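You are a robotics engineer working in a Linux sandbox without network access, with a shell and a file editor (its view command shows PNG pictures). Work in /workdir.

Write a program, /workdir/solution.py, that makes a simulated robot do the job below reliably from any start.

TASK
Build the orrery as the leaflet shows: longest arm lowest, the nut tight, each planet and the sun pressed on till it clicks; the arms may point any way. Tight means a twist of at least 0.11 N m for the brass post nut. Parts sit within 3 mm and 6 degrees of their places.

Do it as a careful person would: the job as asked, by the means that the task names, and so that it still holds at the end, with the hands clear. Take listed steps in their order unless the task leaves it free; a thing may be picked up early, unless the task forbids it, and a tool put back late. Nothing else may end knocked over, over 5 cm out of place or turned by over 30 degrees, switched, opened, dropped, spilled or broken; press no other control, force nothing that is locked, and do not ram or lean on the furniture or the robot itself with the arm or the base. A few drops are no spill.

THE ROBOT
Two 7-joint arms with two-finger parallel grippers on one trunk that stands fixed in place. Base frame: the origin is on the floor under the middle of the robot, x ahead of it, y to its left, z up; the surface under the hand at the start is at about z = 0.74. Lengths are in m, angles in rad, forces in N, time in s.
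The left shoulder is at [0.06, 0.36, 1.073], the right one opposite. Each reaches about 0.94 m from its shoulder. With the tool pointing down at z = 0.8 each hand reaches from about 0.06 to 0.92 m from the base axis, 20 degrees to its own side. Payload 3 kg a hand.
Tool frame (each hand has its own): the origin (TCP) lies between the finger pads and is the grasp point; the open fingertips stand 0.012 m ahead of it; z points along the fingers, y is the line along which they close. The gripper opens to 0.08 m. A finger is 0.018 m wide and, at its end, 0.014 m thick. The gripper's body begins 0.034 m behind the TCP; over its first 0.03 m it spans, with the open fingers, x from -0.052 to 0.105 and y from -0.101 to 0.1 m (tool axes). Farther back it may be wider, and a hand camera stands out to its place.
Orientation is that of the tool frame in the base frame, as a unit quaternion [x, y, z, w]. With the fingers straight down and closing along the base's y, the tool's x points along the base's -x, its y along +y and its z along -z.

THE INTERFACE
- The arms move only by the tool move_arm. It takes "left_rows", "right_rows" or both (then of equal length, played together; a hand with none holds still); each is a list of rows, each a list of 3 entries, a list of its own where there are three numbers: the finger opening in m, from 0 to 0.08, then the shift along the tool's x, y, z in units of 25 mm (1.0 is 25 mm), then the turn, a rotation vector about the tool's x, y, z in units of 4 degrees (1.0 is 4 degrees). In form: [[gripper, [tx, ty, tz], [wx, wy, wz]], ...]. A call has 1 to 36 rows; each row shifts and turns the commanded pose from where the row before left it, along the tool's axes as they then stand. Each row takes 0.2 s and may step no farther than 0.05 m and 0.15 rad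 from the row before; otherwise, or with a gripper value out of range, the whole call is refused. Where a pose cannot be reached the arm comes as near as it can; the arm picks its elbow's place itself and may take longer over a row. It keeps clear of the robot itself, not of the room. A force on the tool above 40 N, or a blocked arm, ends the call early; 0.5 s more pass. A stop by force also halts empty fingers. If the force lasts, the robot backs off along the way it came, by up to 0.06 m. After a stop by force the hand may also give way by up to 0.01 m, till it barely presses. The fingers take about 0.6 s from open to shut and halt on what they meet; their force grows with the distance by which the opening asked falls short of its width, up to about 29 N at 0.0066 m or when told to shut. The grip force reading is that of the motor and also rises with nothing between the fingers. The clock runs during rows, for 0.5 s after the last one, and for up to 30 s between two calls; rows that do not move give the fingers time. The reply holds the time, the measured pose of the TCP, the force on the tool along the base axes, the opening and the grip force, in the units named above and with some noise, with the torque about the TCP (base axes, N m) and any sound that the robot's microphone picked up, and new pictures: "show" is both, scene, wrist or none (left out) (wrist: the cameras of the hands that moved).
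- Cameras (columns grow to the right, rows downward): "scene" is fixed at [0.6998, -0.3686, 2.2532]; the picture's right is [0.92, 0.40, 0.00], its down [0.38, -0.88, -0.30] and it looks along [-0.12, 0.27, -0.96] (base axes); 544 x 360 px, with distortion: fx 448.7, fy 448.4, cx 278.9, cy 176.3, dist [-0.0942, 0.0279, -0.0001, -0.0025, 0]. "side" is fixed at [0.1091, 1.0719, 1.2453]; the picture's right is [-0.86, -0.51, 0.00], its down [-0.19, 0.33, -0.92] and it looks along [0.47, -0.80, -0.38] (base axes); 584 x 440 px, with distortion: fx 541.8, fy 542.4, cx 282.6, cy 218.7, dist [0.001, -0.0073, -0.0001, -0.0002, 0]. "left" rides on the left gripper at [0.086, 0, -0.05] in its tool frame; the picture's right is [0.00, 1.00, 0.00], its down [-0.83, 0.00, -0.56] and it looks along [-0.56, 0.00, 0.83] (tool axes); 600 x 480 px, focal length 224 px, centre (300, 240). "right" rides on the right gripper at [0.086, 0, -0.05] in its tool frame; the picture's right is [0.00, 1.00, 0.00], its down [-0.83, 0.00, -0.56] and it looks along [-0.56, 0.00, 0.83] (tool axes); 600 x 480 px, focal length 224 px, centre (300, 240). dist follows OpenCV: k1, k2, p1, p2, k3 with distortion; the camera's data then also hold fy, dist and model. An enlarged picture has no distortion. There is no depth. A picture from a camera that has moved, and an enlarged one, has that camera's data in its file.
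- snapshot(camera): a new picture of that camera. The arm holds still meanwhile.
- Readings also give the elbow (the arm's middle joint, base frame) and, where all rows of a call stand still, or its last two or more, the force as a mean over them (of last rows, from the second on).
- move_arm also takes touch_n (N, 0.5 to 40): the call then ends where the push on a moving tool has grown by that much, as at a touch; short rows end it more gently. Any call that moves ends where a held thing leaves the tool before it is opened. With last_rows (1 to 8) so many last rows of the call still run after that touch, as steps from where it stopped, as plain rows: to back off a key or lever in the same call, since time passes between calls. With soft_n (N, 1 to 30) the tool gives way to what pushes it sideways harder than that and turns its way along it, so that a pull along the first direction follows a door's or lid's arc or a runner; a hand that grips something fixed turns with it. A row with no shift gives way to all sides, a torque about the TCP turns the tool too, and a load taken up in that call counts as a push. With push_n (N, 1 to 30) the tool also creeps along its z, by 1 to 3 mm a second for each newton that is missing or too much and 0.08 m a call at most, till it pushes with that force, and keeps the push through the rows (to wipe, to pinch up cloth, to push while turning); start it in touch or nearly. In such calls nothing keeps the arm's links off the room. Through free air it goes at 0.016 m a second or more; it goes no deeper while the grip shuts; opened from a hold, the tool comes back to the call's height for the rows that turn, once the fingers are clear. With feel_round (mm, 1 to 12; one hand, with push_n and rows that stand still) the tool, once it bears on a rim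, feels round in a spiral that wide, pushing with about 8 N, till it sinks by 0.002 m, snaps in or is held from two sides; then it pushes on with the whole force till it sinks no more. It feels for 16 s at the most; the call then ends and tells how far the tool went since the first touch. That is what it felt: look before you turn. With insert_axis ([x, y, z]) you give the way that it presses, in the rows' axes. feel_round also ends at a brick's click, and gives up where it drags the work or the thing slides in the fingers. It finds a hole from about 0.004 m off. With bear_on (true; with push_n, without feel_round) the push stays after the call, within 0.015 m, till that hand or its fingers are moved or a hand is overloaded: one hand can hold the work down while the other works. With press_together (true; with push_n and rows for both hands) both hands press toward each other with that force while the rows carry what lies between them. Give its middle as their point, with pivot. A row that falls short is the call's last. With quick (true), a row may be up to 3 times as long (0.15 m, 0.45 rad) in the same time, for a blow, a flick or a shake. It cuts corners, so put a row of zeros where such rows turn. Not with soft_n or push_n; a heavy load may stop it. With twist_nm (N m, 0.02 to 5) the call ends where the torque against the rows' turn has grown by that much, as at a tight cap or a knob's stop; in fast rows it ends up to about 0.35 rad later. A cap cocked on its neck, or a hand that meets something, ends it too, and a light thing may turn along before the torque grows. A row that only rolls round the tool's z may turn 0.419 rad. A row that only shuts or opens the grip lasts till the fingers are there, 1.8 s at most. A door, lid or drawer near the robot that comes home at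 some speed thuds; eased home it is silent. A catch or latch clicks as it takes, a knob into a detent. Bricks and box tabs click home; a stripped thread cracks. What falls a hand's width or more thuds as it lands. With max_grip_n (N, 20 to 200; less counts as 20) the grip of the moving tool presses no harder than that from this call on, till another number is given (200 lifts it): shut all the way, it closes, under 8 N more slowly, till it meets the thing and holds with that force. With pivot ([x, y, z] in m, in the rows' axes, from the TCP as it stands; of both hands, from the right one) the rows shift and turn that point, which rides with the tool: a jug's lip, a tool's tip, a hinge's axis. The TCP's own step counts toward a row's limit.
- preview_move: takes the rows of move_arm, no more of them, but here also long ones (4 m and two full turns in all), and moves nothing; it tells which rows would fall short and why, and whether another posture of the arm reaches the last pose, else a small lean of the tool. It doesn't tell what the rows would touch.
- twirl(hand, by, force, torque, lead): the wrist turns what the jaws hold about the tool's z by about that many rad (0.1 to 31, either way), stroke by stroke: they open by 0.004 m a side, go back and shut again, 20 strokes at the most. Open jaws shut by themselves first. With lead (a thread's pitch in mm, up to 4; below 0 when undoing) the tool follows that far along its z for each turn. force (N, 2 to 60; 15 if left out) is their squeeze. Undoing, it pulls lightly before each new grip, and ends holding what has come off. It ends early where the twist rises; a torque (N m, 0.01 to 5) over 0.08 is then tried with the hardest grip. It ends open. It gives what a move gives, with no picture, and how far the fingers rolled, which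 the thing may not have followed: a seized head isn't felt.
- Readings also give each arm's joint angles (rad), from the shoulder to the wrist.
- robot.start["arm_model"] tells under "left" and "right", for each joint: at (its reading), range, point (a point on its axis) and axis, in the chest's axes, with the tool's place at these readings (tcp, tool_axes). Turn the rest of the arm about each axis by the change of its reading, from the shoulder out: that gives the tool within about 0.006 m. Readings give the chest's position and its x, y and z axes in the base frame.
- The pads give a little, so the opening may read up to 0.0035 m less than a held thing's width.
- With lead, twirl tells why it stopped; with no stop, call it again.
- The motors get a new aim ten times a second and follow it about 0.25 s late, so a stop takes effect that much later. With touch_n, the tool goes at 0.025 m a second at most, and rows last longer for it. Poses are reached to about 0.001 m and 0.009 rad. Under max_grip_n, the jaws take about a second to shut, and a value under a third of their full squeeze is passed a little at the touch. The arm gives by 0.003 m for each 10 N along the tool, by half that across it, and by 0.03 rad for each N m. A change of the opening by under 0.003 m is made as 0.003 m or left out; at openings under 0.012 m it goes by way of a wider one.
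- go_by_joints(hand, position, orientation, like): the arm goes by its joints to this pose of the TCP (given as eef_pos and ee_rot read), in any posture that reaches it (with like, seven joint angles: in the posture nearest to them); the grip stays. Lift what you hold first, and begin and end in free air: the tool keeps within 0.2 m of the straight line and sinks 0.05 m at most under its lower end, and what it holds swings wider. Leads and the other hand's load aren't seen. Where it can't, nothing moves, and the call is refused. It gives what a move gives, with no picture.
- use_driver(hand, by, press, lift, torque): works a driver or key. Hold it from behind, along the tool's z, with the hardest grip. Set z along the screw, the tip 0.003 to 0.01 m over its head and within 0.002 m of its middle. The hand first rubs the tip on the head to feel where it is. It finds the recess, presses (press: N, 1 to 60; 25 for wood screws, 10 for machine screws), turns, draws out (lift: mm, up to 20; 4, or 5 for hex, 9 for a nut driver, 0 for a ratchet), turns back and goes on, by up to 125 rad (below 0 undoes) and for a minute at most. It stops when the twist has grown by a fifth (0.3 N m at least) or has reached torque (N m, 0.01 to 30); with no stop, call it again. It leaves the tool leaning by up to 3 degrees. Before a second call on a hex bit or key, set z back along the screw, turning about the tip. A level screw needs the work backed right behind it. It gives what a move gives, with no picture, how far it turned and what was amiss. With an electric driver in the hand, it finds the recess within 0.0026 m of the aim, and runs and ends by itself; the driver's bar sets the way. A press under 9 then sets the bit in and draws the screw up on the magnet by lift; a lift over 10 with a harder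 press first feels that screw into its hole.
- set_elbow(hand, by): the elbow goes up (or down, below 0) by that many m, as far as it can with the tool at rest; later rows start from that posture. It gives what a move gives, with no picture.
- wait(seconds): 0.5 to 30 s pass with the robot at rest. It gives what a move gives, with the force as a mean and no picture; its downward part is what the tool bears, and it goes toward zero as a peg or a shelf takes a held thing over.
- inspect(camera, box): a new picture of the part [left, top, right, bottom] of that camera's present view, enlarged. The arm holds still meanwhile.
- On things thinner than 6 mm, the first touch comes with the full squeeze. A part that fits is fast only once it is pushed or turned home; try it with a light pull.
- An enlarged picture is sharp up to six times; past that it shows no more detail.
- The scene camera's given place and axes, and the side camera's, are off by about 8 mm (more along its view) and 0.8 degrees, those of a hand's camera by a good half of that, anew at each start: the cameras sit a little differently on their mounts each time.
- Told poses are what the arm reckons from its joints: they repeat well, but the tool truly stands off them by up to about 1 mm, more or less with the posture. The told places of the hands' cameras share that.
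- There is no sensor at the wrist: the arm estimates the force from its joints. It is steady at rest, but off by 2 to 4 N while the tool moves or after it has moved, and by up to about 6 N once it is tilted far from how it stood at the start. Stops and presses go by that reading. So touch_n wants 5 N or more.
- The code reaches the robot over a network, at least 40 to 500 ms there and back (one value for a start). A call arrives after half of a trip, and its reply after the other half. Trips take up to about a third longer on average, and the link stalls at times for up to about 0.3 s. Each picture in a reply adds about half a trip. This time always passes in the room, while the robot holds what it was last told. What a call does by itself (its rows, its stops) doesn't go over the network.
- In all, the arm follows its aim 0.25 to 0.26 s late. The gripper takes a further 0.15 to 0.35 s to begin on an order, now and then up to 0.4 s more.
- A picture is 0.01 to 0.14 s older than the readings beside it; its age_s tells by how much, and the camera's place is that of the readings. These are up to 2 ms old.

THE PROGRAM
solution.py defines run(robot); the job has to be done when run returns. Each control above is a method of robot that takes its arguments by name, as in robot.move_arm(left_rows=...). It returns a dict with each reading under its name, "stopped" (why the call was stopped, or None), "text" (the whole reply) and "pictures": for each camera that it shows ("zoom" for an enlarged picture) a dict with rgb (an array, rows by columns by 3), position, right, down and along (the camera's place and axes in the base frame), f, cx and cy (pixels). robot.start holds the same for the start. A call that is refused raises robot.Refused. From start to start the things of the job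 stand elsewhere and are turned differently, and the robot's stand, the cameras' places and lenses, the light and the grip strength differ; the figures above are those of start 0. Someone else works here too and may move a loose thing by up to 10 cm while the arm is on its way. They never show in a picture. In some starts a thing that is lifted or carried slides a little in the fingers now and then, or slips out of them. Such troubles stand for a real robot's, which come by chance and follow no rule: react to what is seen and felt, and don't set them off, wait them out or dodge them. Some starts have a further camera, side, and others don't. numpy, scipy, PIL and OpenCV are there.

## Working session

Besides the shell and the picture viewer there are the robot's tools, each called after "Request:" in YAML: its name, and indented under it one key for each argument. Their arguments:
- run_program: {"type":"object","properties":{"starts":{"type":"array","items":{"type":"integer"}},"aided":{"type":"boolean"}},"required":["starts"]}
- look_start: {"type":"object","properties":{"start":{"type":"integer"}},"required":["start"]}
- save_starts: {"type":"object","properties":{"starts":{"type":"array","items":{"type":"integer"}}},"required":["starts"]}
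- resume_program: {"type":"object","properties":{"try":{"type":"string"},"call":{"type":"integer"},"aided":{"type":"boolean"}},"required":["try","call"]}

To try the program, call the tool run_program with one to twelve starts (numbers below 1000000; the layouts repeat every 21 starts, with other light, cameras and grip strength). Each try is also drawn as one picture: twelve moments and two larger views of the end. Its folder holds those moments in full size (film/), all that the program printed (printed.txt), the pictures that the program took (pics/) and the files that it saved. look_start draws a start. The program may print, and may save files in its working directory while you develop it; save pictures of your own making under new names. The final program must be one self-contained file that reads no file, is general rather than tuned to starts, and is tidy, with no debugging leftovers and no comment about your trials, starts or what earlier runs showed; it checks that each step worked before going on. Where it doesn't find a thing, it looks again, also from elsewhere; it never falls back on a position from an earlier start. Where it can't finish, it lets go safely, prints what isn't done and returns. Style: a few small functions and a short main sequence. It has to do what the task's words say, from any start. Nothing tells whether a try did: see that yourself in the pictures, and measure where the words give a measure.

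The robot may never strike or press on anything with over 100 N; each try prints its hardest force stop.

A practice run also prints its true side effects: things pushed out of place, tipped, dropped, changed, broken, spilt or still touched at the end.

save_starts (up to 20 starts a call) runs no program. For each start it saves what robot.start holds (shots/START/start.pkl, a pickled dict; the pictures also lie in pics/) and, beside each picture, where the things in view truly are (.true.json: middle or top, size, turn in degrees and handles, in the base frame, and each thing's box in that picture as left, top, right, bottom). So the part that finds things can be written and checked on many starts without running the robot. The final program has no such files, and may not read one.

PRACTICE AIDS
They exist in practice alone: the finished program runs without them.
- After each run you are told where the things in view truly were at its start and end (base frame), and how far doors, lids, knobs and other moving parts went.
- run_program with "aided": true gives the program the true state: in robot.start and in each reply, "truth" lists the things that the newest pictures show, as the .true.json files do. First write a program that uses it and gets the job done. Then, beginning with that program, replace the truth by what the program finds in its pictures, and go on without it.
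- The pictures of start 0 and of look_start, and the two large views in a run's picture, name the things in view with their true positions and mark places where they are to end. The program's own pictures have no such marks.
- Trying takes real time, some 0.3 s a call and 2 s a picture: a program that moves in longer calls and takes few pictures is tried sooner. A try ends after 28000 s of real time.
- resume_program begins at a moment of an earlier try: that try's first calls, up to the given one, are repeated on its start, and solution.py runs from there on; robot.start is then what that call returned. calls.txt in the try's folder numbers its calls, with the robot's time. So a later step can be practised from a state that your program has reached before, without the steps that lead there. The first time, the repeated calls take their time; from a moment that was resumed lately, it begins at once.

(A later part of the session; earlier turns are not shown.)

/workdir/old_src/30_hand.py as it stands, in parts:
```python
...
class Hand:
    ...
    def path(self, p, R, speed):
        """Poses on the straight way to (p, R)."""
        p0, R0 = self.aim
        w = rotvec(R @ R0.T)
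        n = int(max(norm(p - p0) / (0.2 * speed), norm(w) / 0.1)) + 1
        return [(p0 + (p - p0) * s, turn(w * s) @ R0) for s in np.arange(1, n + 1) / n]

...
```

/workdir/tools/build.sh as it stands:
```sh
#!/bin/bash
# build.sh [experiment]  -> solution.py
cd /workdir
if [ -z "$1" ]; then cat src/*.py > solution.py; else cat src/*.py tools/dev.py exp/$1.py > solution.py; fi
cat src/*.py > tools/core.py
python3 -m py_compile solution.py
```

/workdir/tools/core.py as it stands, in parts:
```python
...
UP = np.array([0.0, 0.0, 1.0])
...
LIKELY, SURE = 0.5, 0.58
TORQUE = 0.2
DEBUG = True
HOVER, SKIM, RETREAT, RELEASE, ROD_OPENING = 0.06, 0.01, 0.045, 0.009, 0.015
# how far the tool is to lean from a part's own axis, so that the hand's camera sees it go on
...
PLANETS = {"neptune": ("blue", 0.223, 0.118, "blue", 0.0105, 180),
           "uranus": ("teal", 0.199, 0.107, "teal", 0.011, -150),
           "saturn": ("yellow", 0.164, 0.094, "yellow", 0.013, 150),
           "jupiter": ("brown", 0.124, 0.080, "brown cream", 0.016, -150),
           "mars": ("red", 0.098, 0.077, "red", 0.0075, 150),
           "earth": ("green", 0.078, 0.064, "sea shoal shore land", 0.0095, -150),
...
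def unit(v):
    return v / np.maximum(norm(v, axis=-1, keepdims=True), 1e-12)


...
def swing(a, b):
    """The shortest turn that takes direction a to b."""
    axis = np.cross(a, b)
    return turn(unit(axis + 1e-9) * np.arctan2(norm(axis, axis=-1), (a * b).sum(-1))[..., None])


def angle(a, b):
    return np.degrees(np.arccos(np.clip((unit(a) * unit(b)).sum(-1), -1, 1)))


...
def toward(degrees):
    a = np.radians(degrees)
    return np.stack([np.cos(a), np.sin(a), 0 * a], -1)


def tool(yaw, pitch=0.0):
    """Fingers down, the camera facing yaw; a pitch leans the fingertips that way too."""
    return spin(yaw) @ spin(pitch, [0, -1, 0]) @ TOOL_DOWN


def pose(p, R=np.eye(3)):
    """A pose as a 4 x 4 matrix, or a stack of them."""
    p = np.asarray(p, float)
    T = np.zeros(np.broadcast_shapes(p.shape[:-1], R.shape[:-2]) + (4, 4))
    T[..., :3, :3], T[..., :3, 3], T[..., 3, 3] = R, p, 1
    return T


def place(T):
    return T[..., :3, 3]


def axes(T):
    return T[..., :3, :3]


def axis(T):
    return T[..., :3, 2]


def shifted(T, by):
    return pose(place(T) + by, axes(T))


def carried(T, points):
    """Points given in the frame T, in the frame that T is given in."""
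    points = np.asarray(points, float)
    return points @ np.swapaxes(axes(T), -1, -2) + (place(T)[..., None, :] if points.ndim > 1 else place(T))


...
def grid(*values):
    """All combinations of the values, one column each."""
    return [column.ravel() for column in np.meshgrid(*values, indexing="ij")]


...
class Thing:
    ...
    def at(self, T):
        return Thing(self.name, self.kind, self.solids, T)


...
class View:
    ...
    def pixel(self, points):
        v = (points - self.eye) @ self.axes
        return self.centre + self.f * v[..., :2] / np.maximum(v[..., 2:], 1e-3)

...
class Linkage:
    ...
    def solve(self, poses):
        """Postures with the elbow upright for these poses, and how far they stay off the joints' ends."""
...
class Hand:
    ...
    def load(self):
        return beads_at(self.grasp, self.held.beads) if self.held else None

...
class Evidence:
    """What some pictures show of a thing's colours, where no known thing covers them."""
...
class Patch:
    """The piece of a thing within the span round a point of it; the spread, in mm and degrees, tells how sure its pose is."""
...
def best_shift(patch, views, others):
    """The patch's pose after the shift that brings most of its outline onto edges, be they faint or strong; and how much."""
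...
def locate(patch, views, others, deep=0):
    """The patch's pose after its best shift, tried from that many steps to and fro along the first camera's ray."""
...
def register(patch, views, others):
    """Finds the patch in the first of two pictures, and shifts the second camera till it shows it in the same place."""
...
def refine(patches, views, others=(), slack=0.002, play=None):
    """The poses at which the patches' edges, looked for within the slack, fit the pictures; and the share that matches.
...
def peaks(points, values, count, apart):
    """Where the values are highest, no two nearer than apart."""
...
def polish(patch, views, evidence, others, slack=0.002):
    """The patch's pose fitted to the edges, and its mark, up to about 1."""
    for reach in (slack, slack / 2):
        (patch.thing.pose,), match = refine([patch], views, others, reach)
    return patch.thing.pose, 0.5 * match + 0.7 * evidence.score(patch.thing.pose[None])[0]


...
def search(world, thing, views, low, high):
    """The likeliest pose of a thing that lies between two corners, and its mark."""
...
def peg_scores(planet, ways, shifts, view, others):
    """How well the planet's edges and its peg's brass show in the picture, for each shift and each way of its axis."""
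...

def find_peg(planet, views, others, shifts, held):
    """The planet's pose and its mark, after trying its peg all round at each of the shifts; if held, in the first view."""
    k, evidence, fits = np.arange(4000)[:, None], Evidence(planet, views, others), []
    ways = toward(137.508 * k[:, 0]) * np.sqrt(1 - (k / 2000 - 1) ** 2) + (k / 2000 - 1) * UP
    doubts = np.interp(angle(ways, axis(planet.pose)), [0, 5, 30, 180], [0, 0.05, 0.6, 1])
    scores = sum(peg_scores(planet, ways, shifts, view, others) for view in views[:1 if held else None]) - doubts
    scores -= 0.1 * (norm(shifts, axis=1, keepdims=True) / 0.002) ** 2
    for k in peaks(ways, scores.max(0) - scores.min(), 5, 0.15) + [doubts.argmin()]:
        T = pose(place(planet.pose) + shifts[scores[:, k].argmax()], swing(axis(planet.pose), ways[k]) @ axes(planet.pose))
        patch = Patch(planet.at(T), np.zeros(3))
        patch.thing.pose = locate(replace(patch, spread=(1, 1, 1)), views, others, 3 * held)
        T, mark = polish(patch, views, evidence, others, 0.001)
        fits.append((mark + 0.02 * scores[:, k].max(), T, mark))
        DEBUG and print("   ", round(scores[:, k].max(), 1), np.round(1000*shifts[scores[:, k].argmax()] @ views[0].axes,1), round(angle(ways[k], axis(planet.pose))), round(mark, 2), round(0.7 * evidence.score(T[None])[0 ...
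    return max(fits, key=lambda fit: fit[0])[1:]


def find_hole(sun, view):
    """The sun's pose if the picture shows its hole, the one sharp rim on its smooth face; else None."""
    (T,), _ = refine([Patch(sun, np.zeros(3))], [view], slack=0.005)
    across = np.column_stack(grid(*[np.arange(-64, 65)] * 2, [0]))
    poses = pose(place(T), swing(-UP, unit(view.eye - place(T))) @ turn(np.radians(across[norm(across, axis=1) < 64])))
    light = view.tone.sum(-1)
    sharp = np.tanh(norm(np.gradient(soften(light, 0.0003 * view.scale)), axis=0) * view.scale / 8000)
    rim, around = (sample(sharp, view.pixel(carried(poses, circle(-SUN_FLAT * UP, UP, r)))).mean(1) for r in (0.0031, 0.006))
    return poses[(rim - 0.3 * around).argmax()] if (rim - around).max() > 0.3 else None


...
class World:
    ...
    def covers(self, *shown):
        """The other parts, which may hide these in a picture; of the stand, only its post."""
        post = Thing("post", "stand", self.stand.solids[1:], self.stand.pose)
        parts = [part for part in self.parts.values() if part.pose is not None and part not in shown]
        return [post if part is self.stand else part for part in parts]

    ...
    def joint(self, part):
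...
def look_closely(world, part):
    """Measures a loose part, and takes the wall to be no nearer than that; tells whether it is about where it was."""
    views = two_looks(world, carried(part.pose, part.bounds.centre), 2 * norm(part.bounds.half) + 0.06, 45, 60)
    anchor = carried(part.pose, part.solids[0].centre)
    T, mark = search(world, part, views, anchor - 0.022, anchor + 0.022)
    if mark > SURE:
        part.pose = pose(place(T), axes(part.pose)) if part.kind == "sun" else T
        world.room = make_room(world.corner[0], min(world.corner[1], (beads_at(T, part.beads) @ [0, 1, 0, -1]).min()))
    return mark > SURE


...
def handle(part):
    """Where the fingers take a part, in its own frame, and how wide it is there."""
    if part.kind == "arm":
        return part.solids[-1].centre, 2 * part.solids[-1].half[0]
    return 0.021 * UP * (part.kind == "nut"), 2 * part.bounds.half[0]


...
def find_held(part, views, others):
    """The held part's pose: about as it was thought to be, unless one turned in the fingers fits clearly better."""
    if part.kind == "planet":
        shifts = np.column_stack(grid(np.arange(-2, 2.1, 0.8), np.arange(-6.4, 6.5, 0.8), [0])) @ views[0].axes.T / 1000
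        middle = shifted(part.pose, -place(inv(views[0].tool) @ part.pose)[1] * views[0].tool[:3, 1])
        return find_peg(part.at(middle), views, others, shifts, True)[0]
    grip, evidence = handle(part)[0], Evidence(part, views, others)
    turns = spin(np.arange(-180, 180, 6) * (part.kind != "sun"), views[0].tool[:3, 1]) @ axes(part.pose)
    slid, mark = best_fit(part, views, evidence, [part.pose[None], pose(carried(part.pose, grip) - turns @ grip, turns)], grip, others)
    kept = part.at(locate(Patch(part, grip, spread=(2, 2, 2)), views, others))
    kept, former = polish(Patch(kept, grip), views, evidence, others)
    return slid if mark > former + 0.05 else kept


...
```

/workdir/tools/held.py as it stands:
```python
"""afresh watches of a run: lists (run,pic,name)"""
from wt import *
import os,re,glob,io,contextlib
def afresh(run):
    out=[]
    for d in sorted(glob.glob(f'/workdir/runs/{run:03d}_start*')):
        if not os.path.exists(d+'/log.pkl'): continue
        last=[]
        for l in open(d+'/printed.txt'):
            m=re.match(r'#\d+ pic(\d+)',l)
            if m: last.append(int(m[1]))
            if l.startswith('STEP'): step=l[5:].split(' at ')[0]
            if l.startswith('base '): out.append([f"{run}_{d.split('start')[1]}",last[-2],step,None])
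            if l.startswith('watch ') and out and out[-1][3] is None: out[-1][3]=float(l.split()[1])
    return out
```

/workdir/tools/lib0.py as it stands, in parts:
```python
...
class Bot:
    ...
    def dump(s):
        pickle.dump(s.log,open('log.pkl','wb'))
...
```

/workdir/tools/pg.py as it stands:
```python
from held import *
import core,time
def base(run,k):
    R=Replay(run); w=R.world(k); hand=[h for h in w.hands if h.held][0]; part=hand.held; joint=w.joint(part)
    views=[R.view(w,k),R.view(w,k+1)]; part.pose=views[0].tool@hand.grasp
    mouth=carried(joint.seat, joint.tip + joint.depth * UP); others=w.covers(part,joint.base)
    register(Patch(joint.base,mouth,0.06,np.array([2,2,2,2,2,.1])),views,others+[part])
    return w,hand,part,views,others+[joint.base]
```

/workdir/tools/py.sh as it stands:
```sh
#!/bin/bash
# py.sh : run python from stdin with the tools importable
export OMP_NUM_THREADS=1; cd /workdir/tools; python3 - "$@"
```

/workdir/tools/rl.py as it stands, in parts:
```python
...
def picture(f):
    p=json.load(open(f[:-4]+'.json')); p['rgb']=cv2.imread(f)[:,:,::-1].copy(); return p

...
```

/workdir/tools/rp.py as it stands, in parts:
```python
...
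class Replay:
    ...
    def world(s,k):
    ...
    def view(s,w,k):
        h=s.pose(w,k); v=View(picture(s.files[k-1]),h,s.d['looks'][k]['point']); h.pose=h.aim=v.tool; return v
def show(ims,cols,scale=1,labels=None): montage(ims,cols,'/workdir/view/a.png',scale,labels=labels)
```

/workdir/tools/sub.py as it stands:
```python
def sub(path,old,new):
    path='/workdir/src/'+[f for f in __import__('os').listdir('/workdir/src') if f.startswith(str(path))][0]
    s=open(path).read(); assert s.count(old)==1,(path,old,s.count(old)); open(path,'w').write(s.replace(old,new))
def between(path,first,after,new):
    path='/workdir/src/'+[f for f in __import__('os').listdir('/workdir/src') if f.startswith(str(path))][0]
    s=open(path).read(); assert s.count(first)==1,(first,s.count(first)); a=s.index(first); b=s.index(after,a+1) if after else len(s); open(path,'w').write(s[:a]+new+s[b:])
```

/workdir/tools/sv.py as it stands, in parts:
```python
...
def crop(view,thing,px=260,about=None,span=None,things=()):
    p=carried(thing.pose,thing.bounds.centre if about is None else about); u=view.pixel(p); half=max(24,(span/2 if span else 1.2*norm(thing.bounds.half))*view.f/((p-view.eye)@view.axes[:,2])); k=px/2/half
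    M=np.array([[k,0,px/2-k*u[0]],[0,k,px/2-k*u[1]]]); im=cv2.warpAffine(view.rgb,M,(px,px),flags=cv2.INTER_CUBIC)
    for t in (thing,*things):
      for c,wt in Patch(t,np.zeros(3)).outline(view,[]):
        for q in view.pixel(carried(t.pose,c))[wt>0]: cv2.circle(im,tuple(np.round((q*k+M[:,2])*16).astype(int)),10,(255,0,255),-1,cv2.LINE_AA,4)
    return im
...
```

View /workdir/view/a.png

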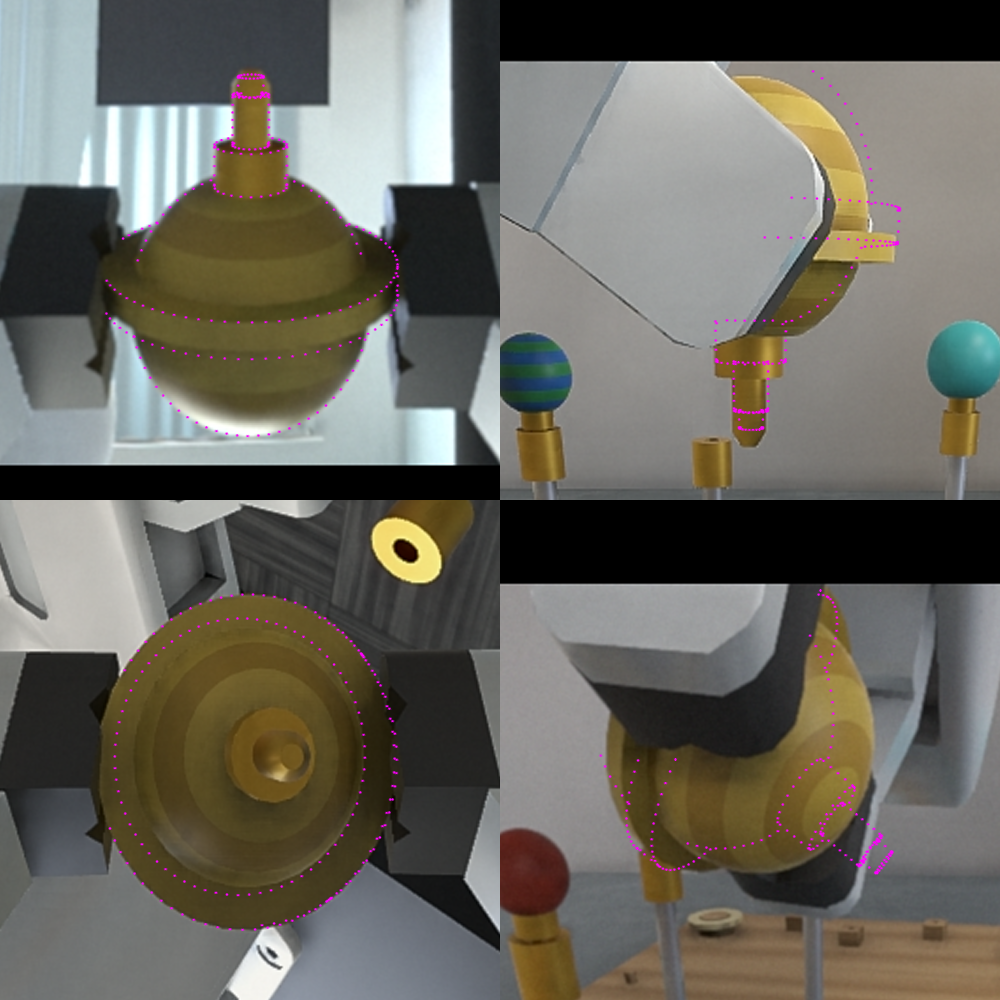

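```bash
cd /workdir && tools/py.sh <<'E'
from sub import *
sub(45,'''    for k in peaks(ways, scores.max(0) - scores.min(), 5, 0.15) + [doubts.argmin()]:
''','''    best = scores.max(0) - scores.min()
    for k in {*peaks(ways, best, 3, 0.15), *peaks(ways, best, 4, 0.7), doubts.argmin()}:
''')
sub(45,'fits.append((mark + 0.02 * scores[:, k].max(), T, mark))','fits.append((mark + 0.02 * best[k], T, mark))')
E
tools/build.sh; tools/py.sh <<'E'
from pg import *
import core
for run,k in (('55_13',370),('55_13',374)):
    w,hand,part,views,others=base(run,k); t=time.time()
    print(run,k,np.round(1000*place(hand.grasp),1),np.round(axis(hand.grasp),2),hand.width)
    part.pose=find_held(part,views,others)
E
grep -n "^close\|^STEP" runs/055_start13/printed.txt | grep -A12 "STEP saturn at" | head -20; grep -c "" runs/055_start13/printed.txt; grep -n "close" runs/055_start13/printed.txt | tail -5
```

```text
55_13 370 [-0.   0.   2.1] [-0.7   0.19 -0.69] 0.0303
    5.7 [ 0.4 -0.8 -0. ] 75 0.64 0.24 [-0.8 -0.4  4. ] 79
    -0.3 [0.4 4.  0. ] 1 0.42 0.3 [-1.4  1.  -2.7] 2
    1.6 [-2.   0.8 -0. ] 73 0.46 0.31 [ 2.3 -2.5  0.2] 75
    3.6 [-0.4 -1.6 -0. ] 83 0.57 0.27 [ 0.1 -0.5  3.5] 83
    1.5 [-2. -0. -0.] 129 0.52 0.32 [-0.4 -1.3  2.3] 128
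    3.4 [ 0.4 -1.6 -0. ] 105 0.38 0.22 [ 0.2 -0.5  3.5] 104
55_13 374 [ 0.7 -3.2  1.4] [ 0.07 -0.56 -0.82] 0.0303
    2.1 [-0.4 -1.6  0. ] 24 0.47 0.31 [-0.3 -0.   4.1] 24
    6.4 [-0.4 -1.6  0. ] 57 0.44 0.24 [ 3.9 -0.9  1.5] 56
    7.2 [-0.4 -2.4 -0. ] 67 0.41 0.23 [ 5.  -0.6  1.4] 67
    6.7 [ 0.4 -2.4  0. ] 76 0.41 0.23 [4.8 0.4 1.3] 71
    2.2 [ 1.2 -1.6  0. ] 87 0.5 0.33 [-1.1 -0.2  4.3] 85
    4.7 [ 0.4 -1.6  0. ] 114 0.6 0.24 [-0.8 -0.4  4.2] 113
    -0.1 [-1.2 -0.  -0. ] 1 0.47 0.34 [-1.2 -1.   3.8] 3
1687:STEP saturn at call 1145
1693:close saturn 0.6
1750:close saturn 0.13
1785:close saturn 0.8
1790:close saturn 0.81
1797:close saturn 0.79
1803:close saturn 0.79
1809:close saturn 0.79
1816:close saturn 0.79
1821:close saturn 0.8
1826:close saturn 0.79
1831:close saturn 0.77
1836:close saturn 0.77
1844
1821:close saturn 0.8
1826:close saturn 0.79
1831:close saturn 0.77
1836:close saturn 0.77
1841:close saturn 0.82
```

```bash
cd /workdir && cat > /tmp/pl.py <<'E'
import sys; sys.path.insert(0,'/workdir/tools')
from pg import *
import core,pickle; core.DEBUG=False
L=[]
for d in sorted(glob.glob('/workdir/runs/055_start*')):
    if not os.path.exists(d+'/log.pkl'): continue
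    last=[]
    for l in open(d+'/printed.txt'):
        m=re.match(r'#\d+ pic(\d+)',l)
        if m: last.append(int(m[1]))
        m=re.match(r'close (\w+) ([\d.]+)$',l.strip())
        if m and m[1] in PLANETS and float(m[2])>0.5: L.append(('55_'+d.split('start')[1],last[-2],m[1],float(m[2])))
L=[l for i,l in enumerate(L) if not(l[0]=='55_13' and l[2]=='saturn' and l[1]>392)]
half=int(sys.argv[1]); out=[]
for run,k,name,old in L[half::2]:
    R=Replay(run); w=R.world(k+1); part=w.parts[name]; views=[R.view(w,k),R.view(w,k+1)]
    if norm(views[0].point-views[1].point)>1e-6: views=views[1:]
    anchor=place(part.pose); T0,m0=search(w,part,views,anchor-0.022,anchor+0.022); t=time.time()
    shifts=np.column_stack(grid(*[np.arange(-2,2.1,1)]*3))/1000
    T,m=find_peg(part.at(T0),views,w.covers(part),shifts,False)
    out.append((run,k,name,m0,m,angle(axis(T0),axis(T)),angle(axis(T0),UP),angle(axis(T),UP),1000*norm(place(T)-place(T0)),time.time()-t,[crop(v,part.at(X),150,about=-0.005*UP,span=0.055) for X in (T0,T) for v in (views*2)[:2]]))
pickle.dump(out,open(f'/tmp/pl{half}.pkl','wb'))
E
cd tools; export OMP_NUM_THREADS=1; time (python3 /tmp/pl.py 0 & python3 /tmp/pl.py 1; wait); python3 - <<'E'
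import pickle,numpy as np
from rp import *
o=sorted(pickle.load(open('/tmp/pl0.pkl','rb'))+pickle.load(open('/tmp/pl1.pkl','rb')),key=lambda r:-r[5])
print(len(o))
for r in o[:20]: print(r[0],r[1],r[2],'marks %.2f %.2f diff %.0f tilts %.0f %.0f moved %.1f %.1fs'%r[3:10])
show([im for r in o[:12] for im in r[10]],8)
E
```

```text
89
55_13 367 saturn marks 0.60 0.77 diff 79 tilts 46 121 moved 0.6 3.1s
55_7 31 uranus marks 0.86 0.85 diff 39 tilts 28 66 moved 0.3 1.8s
55_8 266 jupiter marks 0.69 0.68 diff 32 tilts 61 89 moved 0.0 1.9s
55_13 301 uranus marks 0.85 0.84 diff 30 tilts 37 66 moved 0.2 1.8s
55_13 247 venus marks 0.84 0.82 diff 25 tilts 43 66 moved 0.2 1.8s
55_8 230 uranus marks 0.84 0.81 diff 21 tilts 43 63 moved 0.1 1.9s
55_8 272 jupiter marks 0.66 0.66 diff 14 tilts 66 52 moved 0.2 1.8s
55_5 307 neptune marks 0.79 0.81 diff 10 tilts 65 55 moved 0.3 1.8s
55_5 327 uranus marks 0.86 0.85 diff 6 tilts 61 67 moved 0.0 1.8s
55_25 250 mars marks 0.71 0.72 diff 6 tilts 69 74 moved 0.7 1.9s
55_22 199 earth marks 0.69 0.69 diff 5 tilts 69 65 moved 0.6 1.9s
55_13 279 neptune marks 0.84 0.83 diff 4 tilts 65 69 moved 0.1 1.9s
55_9 343 saturn marks 0.72 0.77 diff 4 tilts 4 0 moved 0.6 2.8s
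55_22 207 earth marks 0.69 0.69 diff 4 tilts 68 65 moved 0.5 1.9s
55_22 181 mars marks 0.76 0.77 diff 3 tilts 73 69 moved 0.7 2.1s
55_25 242 mars marks 0.72 0.71 diff 3 tilts 70 73 moved 0.3 1.9s
55_25 234 mars marks 0.77 0.77 diff 3 tilts 70 73 moved 0.4 1.9s
55_8 228 uranus marks 0.88 0.87 diff 3 tilts 64 66 moved 0.0 1.8s
55_13 345 uranus marks 0.83 0.83 diff 2 tilts 65 63 moved 0.2 2.0s
55_8 152 mars marks 0.74 0.75 diff 1 tilts 71 72 moved 0.0 1.8s
real	2m10.239s
user	4m10.872s
sys	0m2.368s
```

View /workdir/view/a.png

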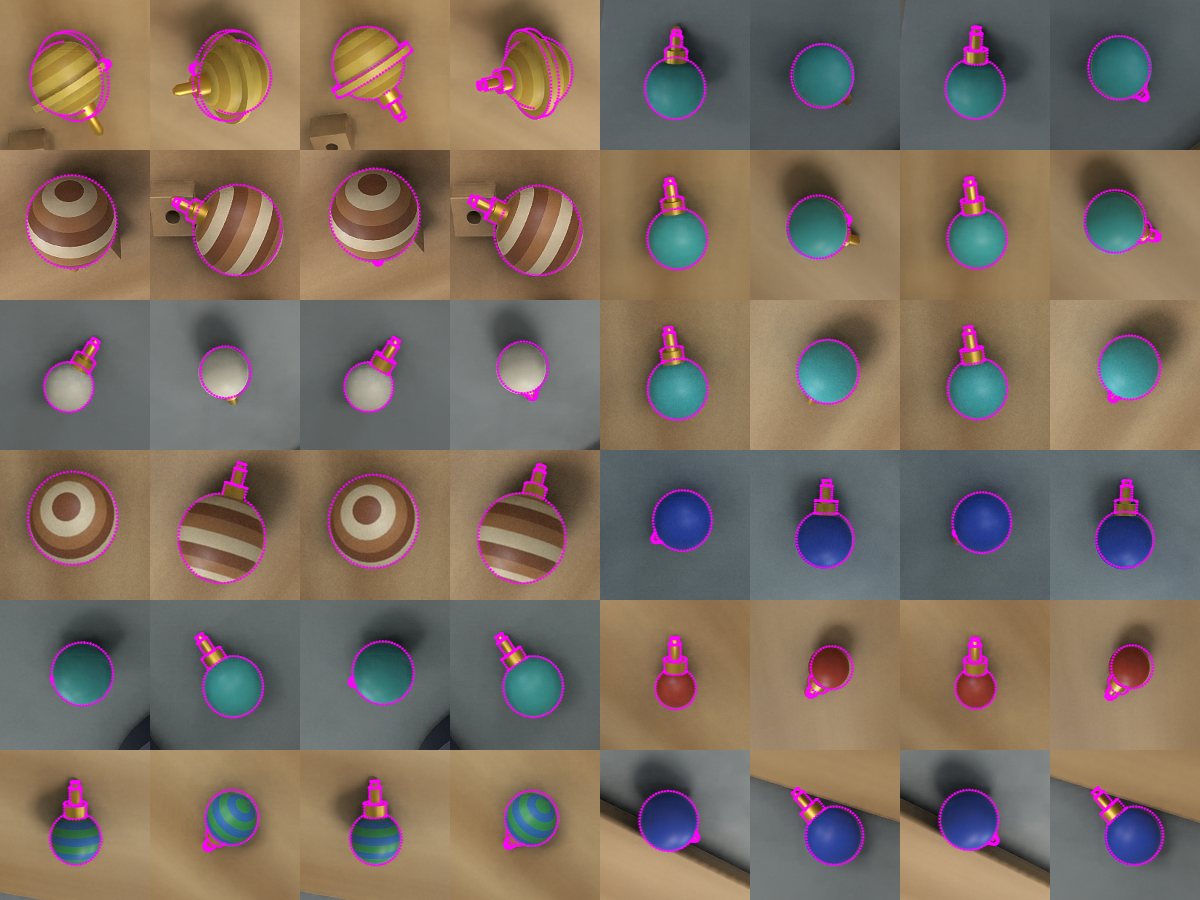

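```bash
cd /workdir; tools/py.sh <<'E'
from sub import *
between(45,'def find_peg(','def find_hole(','''def find_peg(planet, views, others, held):
    """The planet's pose and its mark, after trying its peg all round; a held one first in its own hand's picture."""
    k, evidence, fits = np.arange(4000)[:, None], Evidence(planet, views, others), []
    ways = toward(137.508 * k[:, 0]) * np.sqrt(1 - (k / 2000 - 1) ** 2) + (k / 2000 - 1) * UP
    doubts, steps = np.interp(angle(ways, axis(planet.pose)), [0, 5, 30, 180], [0, 0.05, 0.6, 1]), np.arange(-2, 2.1)
    shifts = grid(steps, np.arange(-6.4, 6.5, 0.8), [0]) if held else grid(steps, steps, steps)
    shifts = np.column_stack(shifts) @ views[0].axes.T / 1000
    scores = sum(peg_scores(planet, ways, shifts, view, others) for view in views[:1 if held else None])
    scores -= doubts + 0.1 * (norm(shifts, axis=1, keepdims=True) / 0.002) ** 2
    best = scores.max(0) - scores.min()
    for k in {*peaks(ways, best, 3, 0.15), *peaks(ways, best, 4, 0.7), doubts.argmin()}:
        turned = swing(axis(planet.pose), ways[k]) @ axes(planet.pose)
        patch = Patch(planet.at(pose(place(planet.pose) + shifts[scores[:, k].argmax()], turned)), np.zeros(3))
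        patch.thing.pose = locate(replace(patch, spread=(1, 1, 1)), views, others, 3 * held)
        T, mark = polish(patch, views, evidence, others, 0.001)
        fits.append((mark + 0.02 * best[k], T, mark))
    return max(fits, key=lambda fit: fit[0])[1:]


''')
between(70,'        shifts = np.column_stack(grid(np.arange(-2, 2.1, 0.8)','    grip, evidence = handle','''        midway = shifted(part.pose, -place(inv(views[0].tool) @ part.pose)[1] * views[0].tool[:3, 1])
        return find_peg(part.at(midway), views, others, held=True)[0]
''')
sub(10,'DEBUG = True\n','')
sub(50,'''    T, mark = search(world, part, views, anchor - 0.022, anchor + 0.022)
''','''    T, mark = search(world, part, views, anchor - 0.022, anchor + 0.022)
    if part.kind == "planet" and mark > LIKELY:
        T, mark = find_peg(part.at(T), views, world.covers(part), held=False)
''')
E
tools/build.sh; tools/py.sh <<'E'
from pg import *
ims=[]
for run,k in (('55_6',35),('55_6',49)):
    w,hand,part,views,others=base(run,k); T0=part.pose; grip=handle(part)[0]
    print(run,k,part.name,np.round(1000*carried(hand.grasp,grip),1),np.round(axis(hand.grasp),2),np.round(hand.grasp[:3,0],2))
    ims+=[crop(v,part,300,about=np.zeros(3),span=0.07) for v in views]
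    for deep in (0,3,5):
        t=time.time(); T=locate(Patch(part,np.zeros(3),0.05,(2,2,2)),views,others,deep); print(deep,np.round(1000*place(inv(T0)@T),1),time.time()-t)
    ims+=[crop(v,part.at(T),300,about=np.zeros(3),span=0.07) for v in views]
    print(np.round(inv(T0)[:3,:3]@unit(place(T0)-views[0].eye),2),norm(place(T0)-views[0].eye))
show(ims,4)
E
```

```text
55_6 35 neptune arm [-0.3  0.   2.5] [ 0. -0. -1.] [-0. -1.  0.]
0 [ 1.6 -2.8 -0.8] 0.08499670028686523
3 [ 1.6 -2.8 -0.8] 0.530731201171875
5 [ 1.6 -2.8 -0.8] 0.8419885635375977
[-0.74  0.33 -0.58] 0.29529070869898677
55_6 49 neptune arm [-0.7  1.2  2.7] [-0.01  0.01 -1.  ] [-0.01 -1.   -0.01]
0 [ 1.6 -2.4 -3.2] 0.07406783103942871
3 [-6.1  0.4 -3.9] 0.5221865177154541
5 [-6.1  0.4 -3.9] 0.8213531970977783
[-0.75  0.33 -0.58] 0.2961567848257549
```

View /workdir/view/a.png

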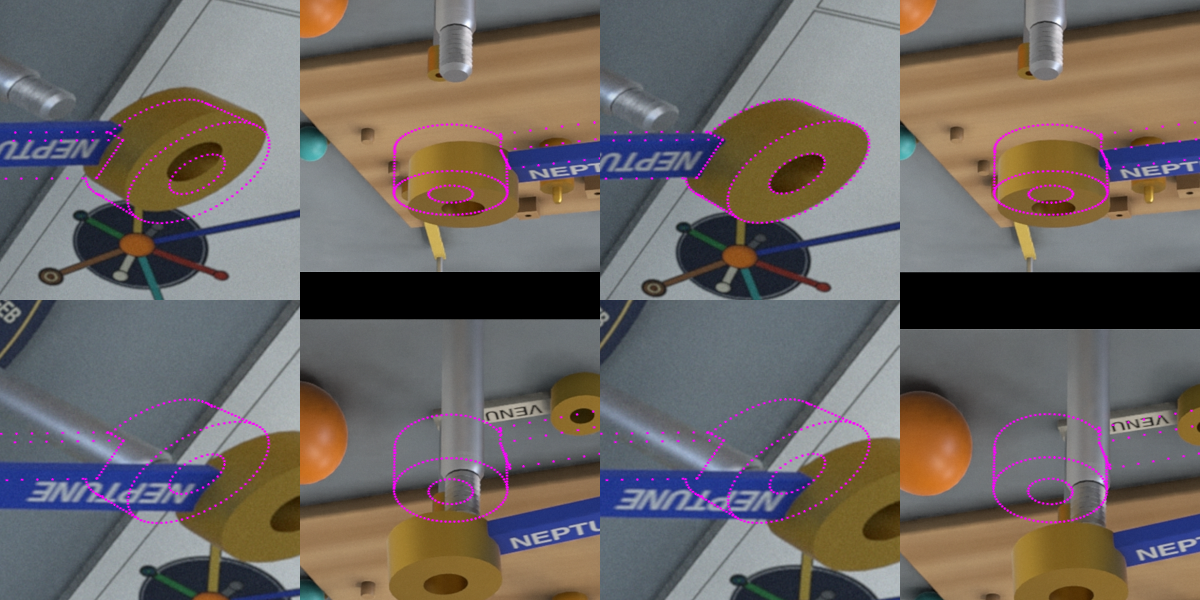

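```bash
cd /workdir && tools/py.sh <<'E'
from pg import *
ims=[]
for run,k in (('55_6',35),):
    R=Replay(run); w=R.world(k); hand=[h for h in w.hands if h.held][0]; part=hand.held; joint=w.joint(part)
    views=[R.view(w,k),R.view(w,k+1)]; part.pose=views[0].tool@hand.grasp
    mouth=carried(joint.seat, joint.tip + joint.depth * UP); others=w.covers(part,joint.base); S0=w.stand.pose; e0=views[1].eye
    ims+=[crop(v,w.stand,400,about=mouth,span=0.07) for v in views]
    p=Patch(joint.base,mouth,0.06,np.array([2,2,.7,.1,.1,.1]))
    print([np.round(1000*(place(locate(p,vs,others+[part]))-place(S0)),1) for vs in (views,views[:1],views[1:])])
    print(register(p,views,others+[part]),1000*(place(w.stand.pose)-place(S0)),1000*(views[1].eye-e0))
    ims+=[crop(v,w.stand,400,about=mouth,span=0.07) for v in views]
    print([np.round(unit(carried(S0,mouth)-v.eye),2) for v in views], [v.scale for v in views])
    T0=part.pose
    for vs in (views[:1],views[1:]): print(np.round(1000*(place(locate(Patch(part,np.zeros(3),0.05,(2.5,2.5,2.5)),vs,others+[w.stand]))-place(T0)),1))
show(ims,2)
E
grep -n "^miss\|^base\|^watch" runs/055_start6/printed.txt | head -24
```

```text
[array([ 0.8,  1.2, -0.3]), array([-0.4, -1.6, -0.1]), array([ 0.4, -0.4,  0.6])]
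0.35590664669180533 [-0.4315  1.7267 -0.133 ] [-0.9384  0.993  -0.2109]
[array([ 0.71, -0.31, -0.63]), array([ 0.23,  0.83, -0.51])] [np.float64(4643.542495004341), np.float64(6448.551854960042)]
[-1.5  2.5 -1. ]
[-2.5  3.   4. ]
99:base 0.36
101:watch 0.43 [-0.2  1.8 -0.8]
102:miss [-1.85  0.99 18.24] 0.5
107:watch 0.47 [-0.1  1.7 -1. ]
108:miss [ 1.3  -0.55  1.55] 0.7
113:watch 0.47 [ 0.   1.6 -1.2]
114:miss [ 0.09 -1.04  1.97] 0.1
119:watch 0.47 [ 0.1  1.5 -1.3]
120:miss [-0.74  1.01  3.03] 0.5
125:watch 0.46 [ 0.1  1.5 -1.4]
126:miss [0.91 0.62 1.51] 0.3
131:base 0.46
133:watch 0.49 [ 0.5  1.3 -2. ]
134:miss [ 0.75 -0.39  2.64] 0.1
139:watch 0.48 [ 0.4  1.2 -2.1]
140:miss [-0.16  0.09  2.07] 0.0
144:base 0.32
146:watch 0.48 [-0.5  0.   1.1]
151:base 0.45
153:watch 0.47 [ 0.1  1.2 -2. ]
154:miss [-4.35 -0.92 17.87] 1.9
159:watch 0.49 [-0.   1.2 -2.1]
160:miss [-0.22 -0.41  2.24] 0.1
165:watch 0.5 [ 0.2  1.2 -2. ]
```

View /workdir/view/a.png

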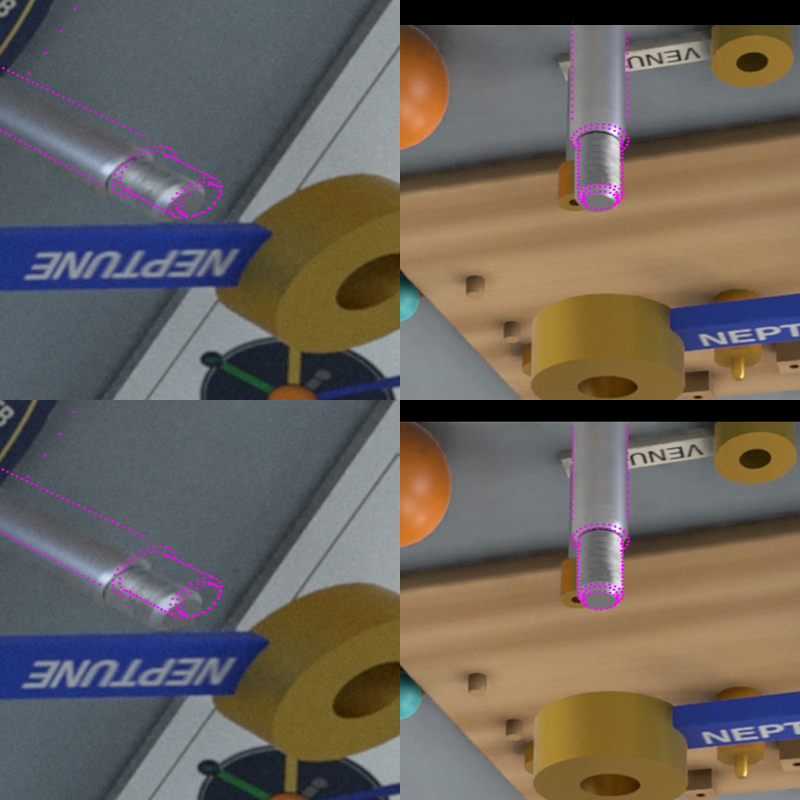

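```bash
cd /workdir; cat > /tmp/rg.py <<'E'
import sys; sys.path.insert(0,'/workdir/tools')
from pg import *
import core,pickle
def reg(patch,views,others,joint):
    start=locate(patch,views,others) if joint else patch.thing.pose
    p=replace(patch,thing=patch.thing.at(start))
    (first,s1),(second,s2)=(best_shift(p,[v],others) for v in views)
    a,b=carried(first,p.about),carried(second,p.about); rays=np.array([unit(a-views[0].eye),unit(b-views[1].eye)])
    if joint: along=np.array([0,-(b-a)@rays[1]])
    else: along=np.linalg.solve(np.array([[1.1,-rays[0]@rays[1]],[-rays[0]@rays[1],1.0]]),np.array([(b-a)@rays[0],(a-b)@rays[1]]))
    p.thing.pose=shifted(first,along[0]*rays[0]); views[1].eye=views[1].eye+(a+along[0]*rays[0])-(b+along[1]*rays[1])
    (T,),m=refine([p],views,others,0.0005,play=0.001); p.thing.pose=T
    return T,m,[best_shift(replace(p,spread=(.1,.1,.1)),[v],others)[1] for v in views]
out=[]
for run,k,name,old in afresh(55)[int(sys.argv[1])::2]:
    R=Replay(run); w=R.world(k)
    hand=[h for h in w.hands if h.held][0]; part=hand.held; joint=w.joint(part); res=[]
    for mode in (True,False):
        views=[R.view(w,k),R.view(w,k+1)]; part.pose=views[0].tool@hand.grasp; e0=views[1].eye
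        mouth=carried(joint.seat, joint.tip + joint.depth * UP); others=w.covers(part,joint.base)
        spread=[2,2,2,2,2,.1] if part.kind in ('planet','ring') else [2,2,.7,.1,.1,.1]
        T,m,ss=reg(Patch(joint.base,mouth,0.06,np.array(spread)),views,others+[part],mode); P=carried(T,mouth)
        res.append((m,ss,[v.pixel(P)/v.scale*1000 for v in views],1000*(views[1].eye-e0),[crop(v,joint.base.at(T),150,about=mouth,span=0.04) for v in views]))
    out.append((run,k,name,res))
pickle.dump(out,open(f'/tmp/rg{sys.argv[1]}.pkl','wb'))
E
cd tools; export OMP_NUM_THREADS=1; time (python3 /tmp/rg.py 0 & python3 /tmp/rg.py 1; wait); python3 - <<'E'
import pickle,numpy as np
from rp import *
o=pickle.load(open('/tmp/rg0.pkl','rb'))+pickle.load(open('/tmp/rg1.pkl','rb'))
d=lambda r:[norm(a-b) for a,b in zip(r[3][0][2],r[3][1][2])]
o.sort(key=lambda r:-max(d(r)))
print(len(o),np.percentile([r[3][0][0] for r in o],[0,2,5,10,50]),np.percentile([norm(r[3][0][3]) for r in o],[50,90,98,100]))
for r in o[:24]: print(r[0],r[1],r[2],np.round(d(r),1),*['| %.2f %s %.1f'%(x[0],np.round(x[1],2),norm(x[3])) for x in r[3]])
show([im for r in o[:14] for x in r[3] for im in x[4]],8)
E
```

```text
266 [0.2881 0.3426 0.3898 0.5305 0.668 ] [1.0833 1.9855 2.8316 3.8237]
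55_25 31 neptune arm [5.4 0.1] | 0.50 [0.41 0.55] 3.8 | 0.53 [0.42 0.54] 1.4
55_25 45 neptune arm [4.9 1.3] | 0.31 [0.39 0.36] 2.8 | 0.31 [0.41 0.35] 1.6
55_7 140 mercury arm [4.2 1.9] | 0.53 [0.49 0.42] 0.6 | 0.52 [0.58 0.34] 1.8
55_12 63 saturn arm [4. 0.] | 0.56 [-0.    0.49] 0.5 | 0.56 [-0.    0.49] 1.4
55_12 75 saturn arm [3.9 0. ] | 0.41 [-0.    0.42] 0.4 | 0.40 [-0.    0.41] 1.1
55_12 73 saturn arm [3.9 0.1] | 0.63 [-0.    0.48] 0.4 | 0.63 [-0.    0.48] 0.2
55_6 89 neptune arm [3.8 0. ] | 0.38 [0.33 0.57] 1.5 | 0.48 [0.4  0.56] 2.7
55_6 35 neptune arm [3.4 0.1] | 0.35 [0.31 0.57] 1.4 | 0.49 [0.4  0.57] 1.7
55_25 76 neptune arm [3.3 0.2] | 0.62 [0.48 0.45] 0.3 | 0.59 [0.57 0.41] 2.0
55_6 77 neptune arm [0.6 3.1] | 0.38 [0.44 0.47] 1.3 | 0.49 [0.44 0.6 ] 2.7
55_9 242 venus [3. 0.] | 0.80 [0.7  0.71] 0.7 | 0.66 [0.5  0.73] 2.2
55_25 102 saturn arm [0.  2.7] | 0.55 [0.59 0.45] 1.4 | 0.49 [0.59 0.36] 1.0
55_5 60 neptune arm [2.5 0. ] | 0.71 [0.59 0.56] 0.5 | 0.72 [0.6  0.59] 1.3
55_6 59 neptune arm [2.5 0. ] | 0.38 [0.35 0.59] 1.1 | 0.45 [0.36 0.6 ] 1.7
55_25 74 neptune arm [0.1 2.4] | 0.55 [0.47 0.49] 1.2 | 0.62 [0.47 0.57] 1.0
55_25 39 neptune arm [2.1 0.8] | 0.33 [0.41 0.37] 1.8 | 0.32 [0.38 0.35] 0.5
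55_9 118 earth arm [0. 2.] | 0.65 [0.62 0.64] 1.4 | 0.67 [0.64 0.61] 1.0
55_5 110 mars arm [0. 2.] | 0.74 [0.7  0.59] 0.5 | 0.72 [0.72 0.6 ] 1.4
55_25 64 neptune arm [0.  1.8] | 0.56 [0.47 0.54] 0.3 | 0.56 [0.47 0.56] 1.3
55_22 37 neptune arm [0.  1.8] | 0.69 [0.63 0.53] 1.4 | 0.64 [0.63 0.48] 0.6
55_5 80 saturn arm [0.1 1.7] | 0.64 [0.62 0.48] 0.4 | 0.68 [0.61 0.56] 1.1
55_9 41 neptune arm [0.6 1.7] | 0.67 [0.59 0.51] 1.3 | 0.58 [0.59 0.42] 0.9
55_7 69 saturn arm [0.  1.7] | 0.61 [0.61 0.52] 0.7 | 0.69 [0.61 0.59] 1.5
55_13 35 neptune arm [0.  1.7] | 0.56 [0.5  0.51] 0.2 | 0.60 [0.5 0.6] 1.3
real	0m56.579s
user	1m49.296s
sys	0m1.752s
```

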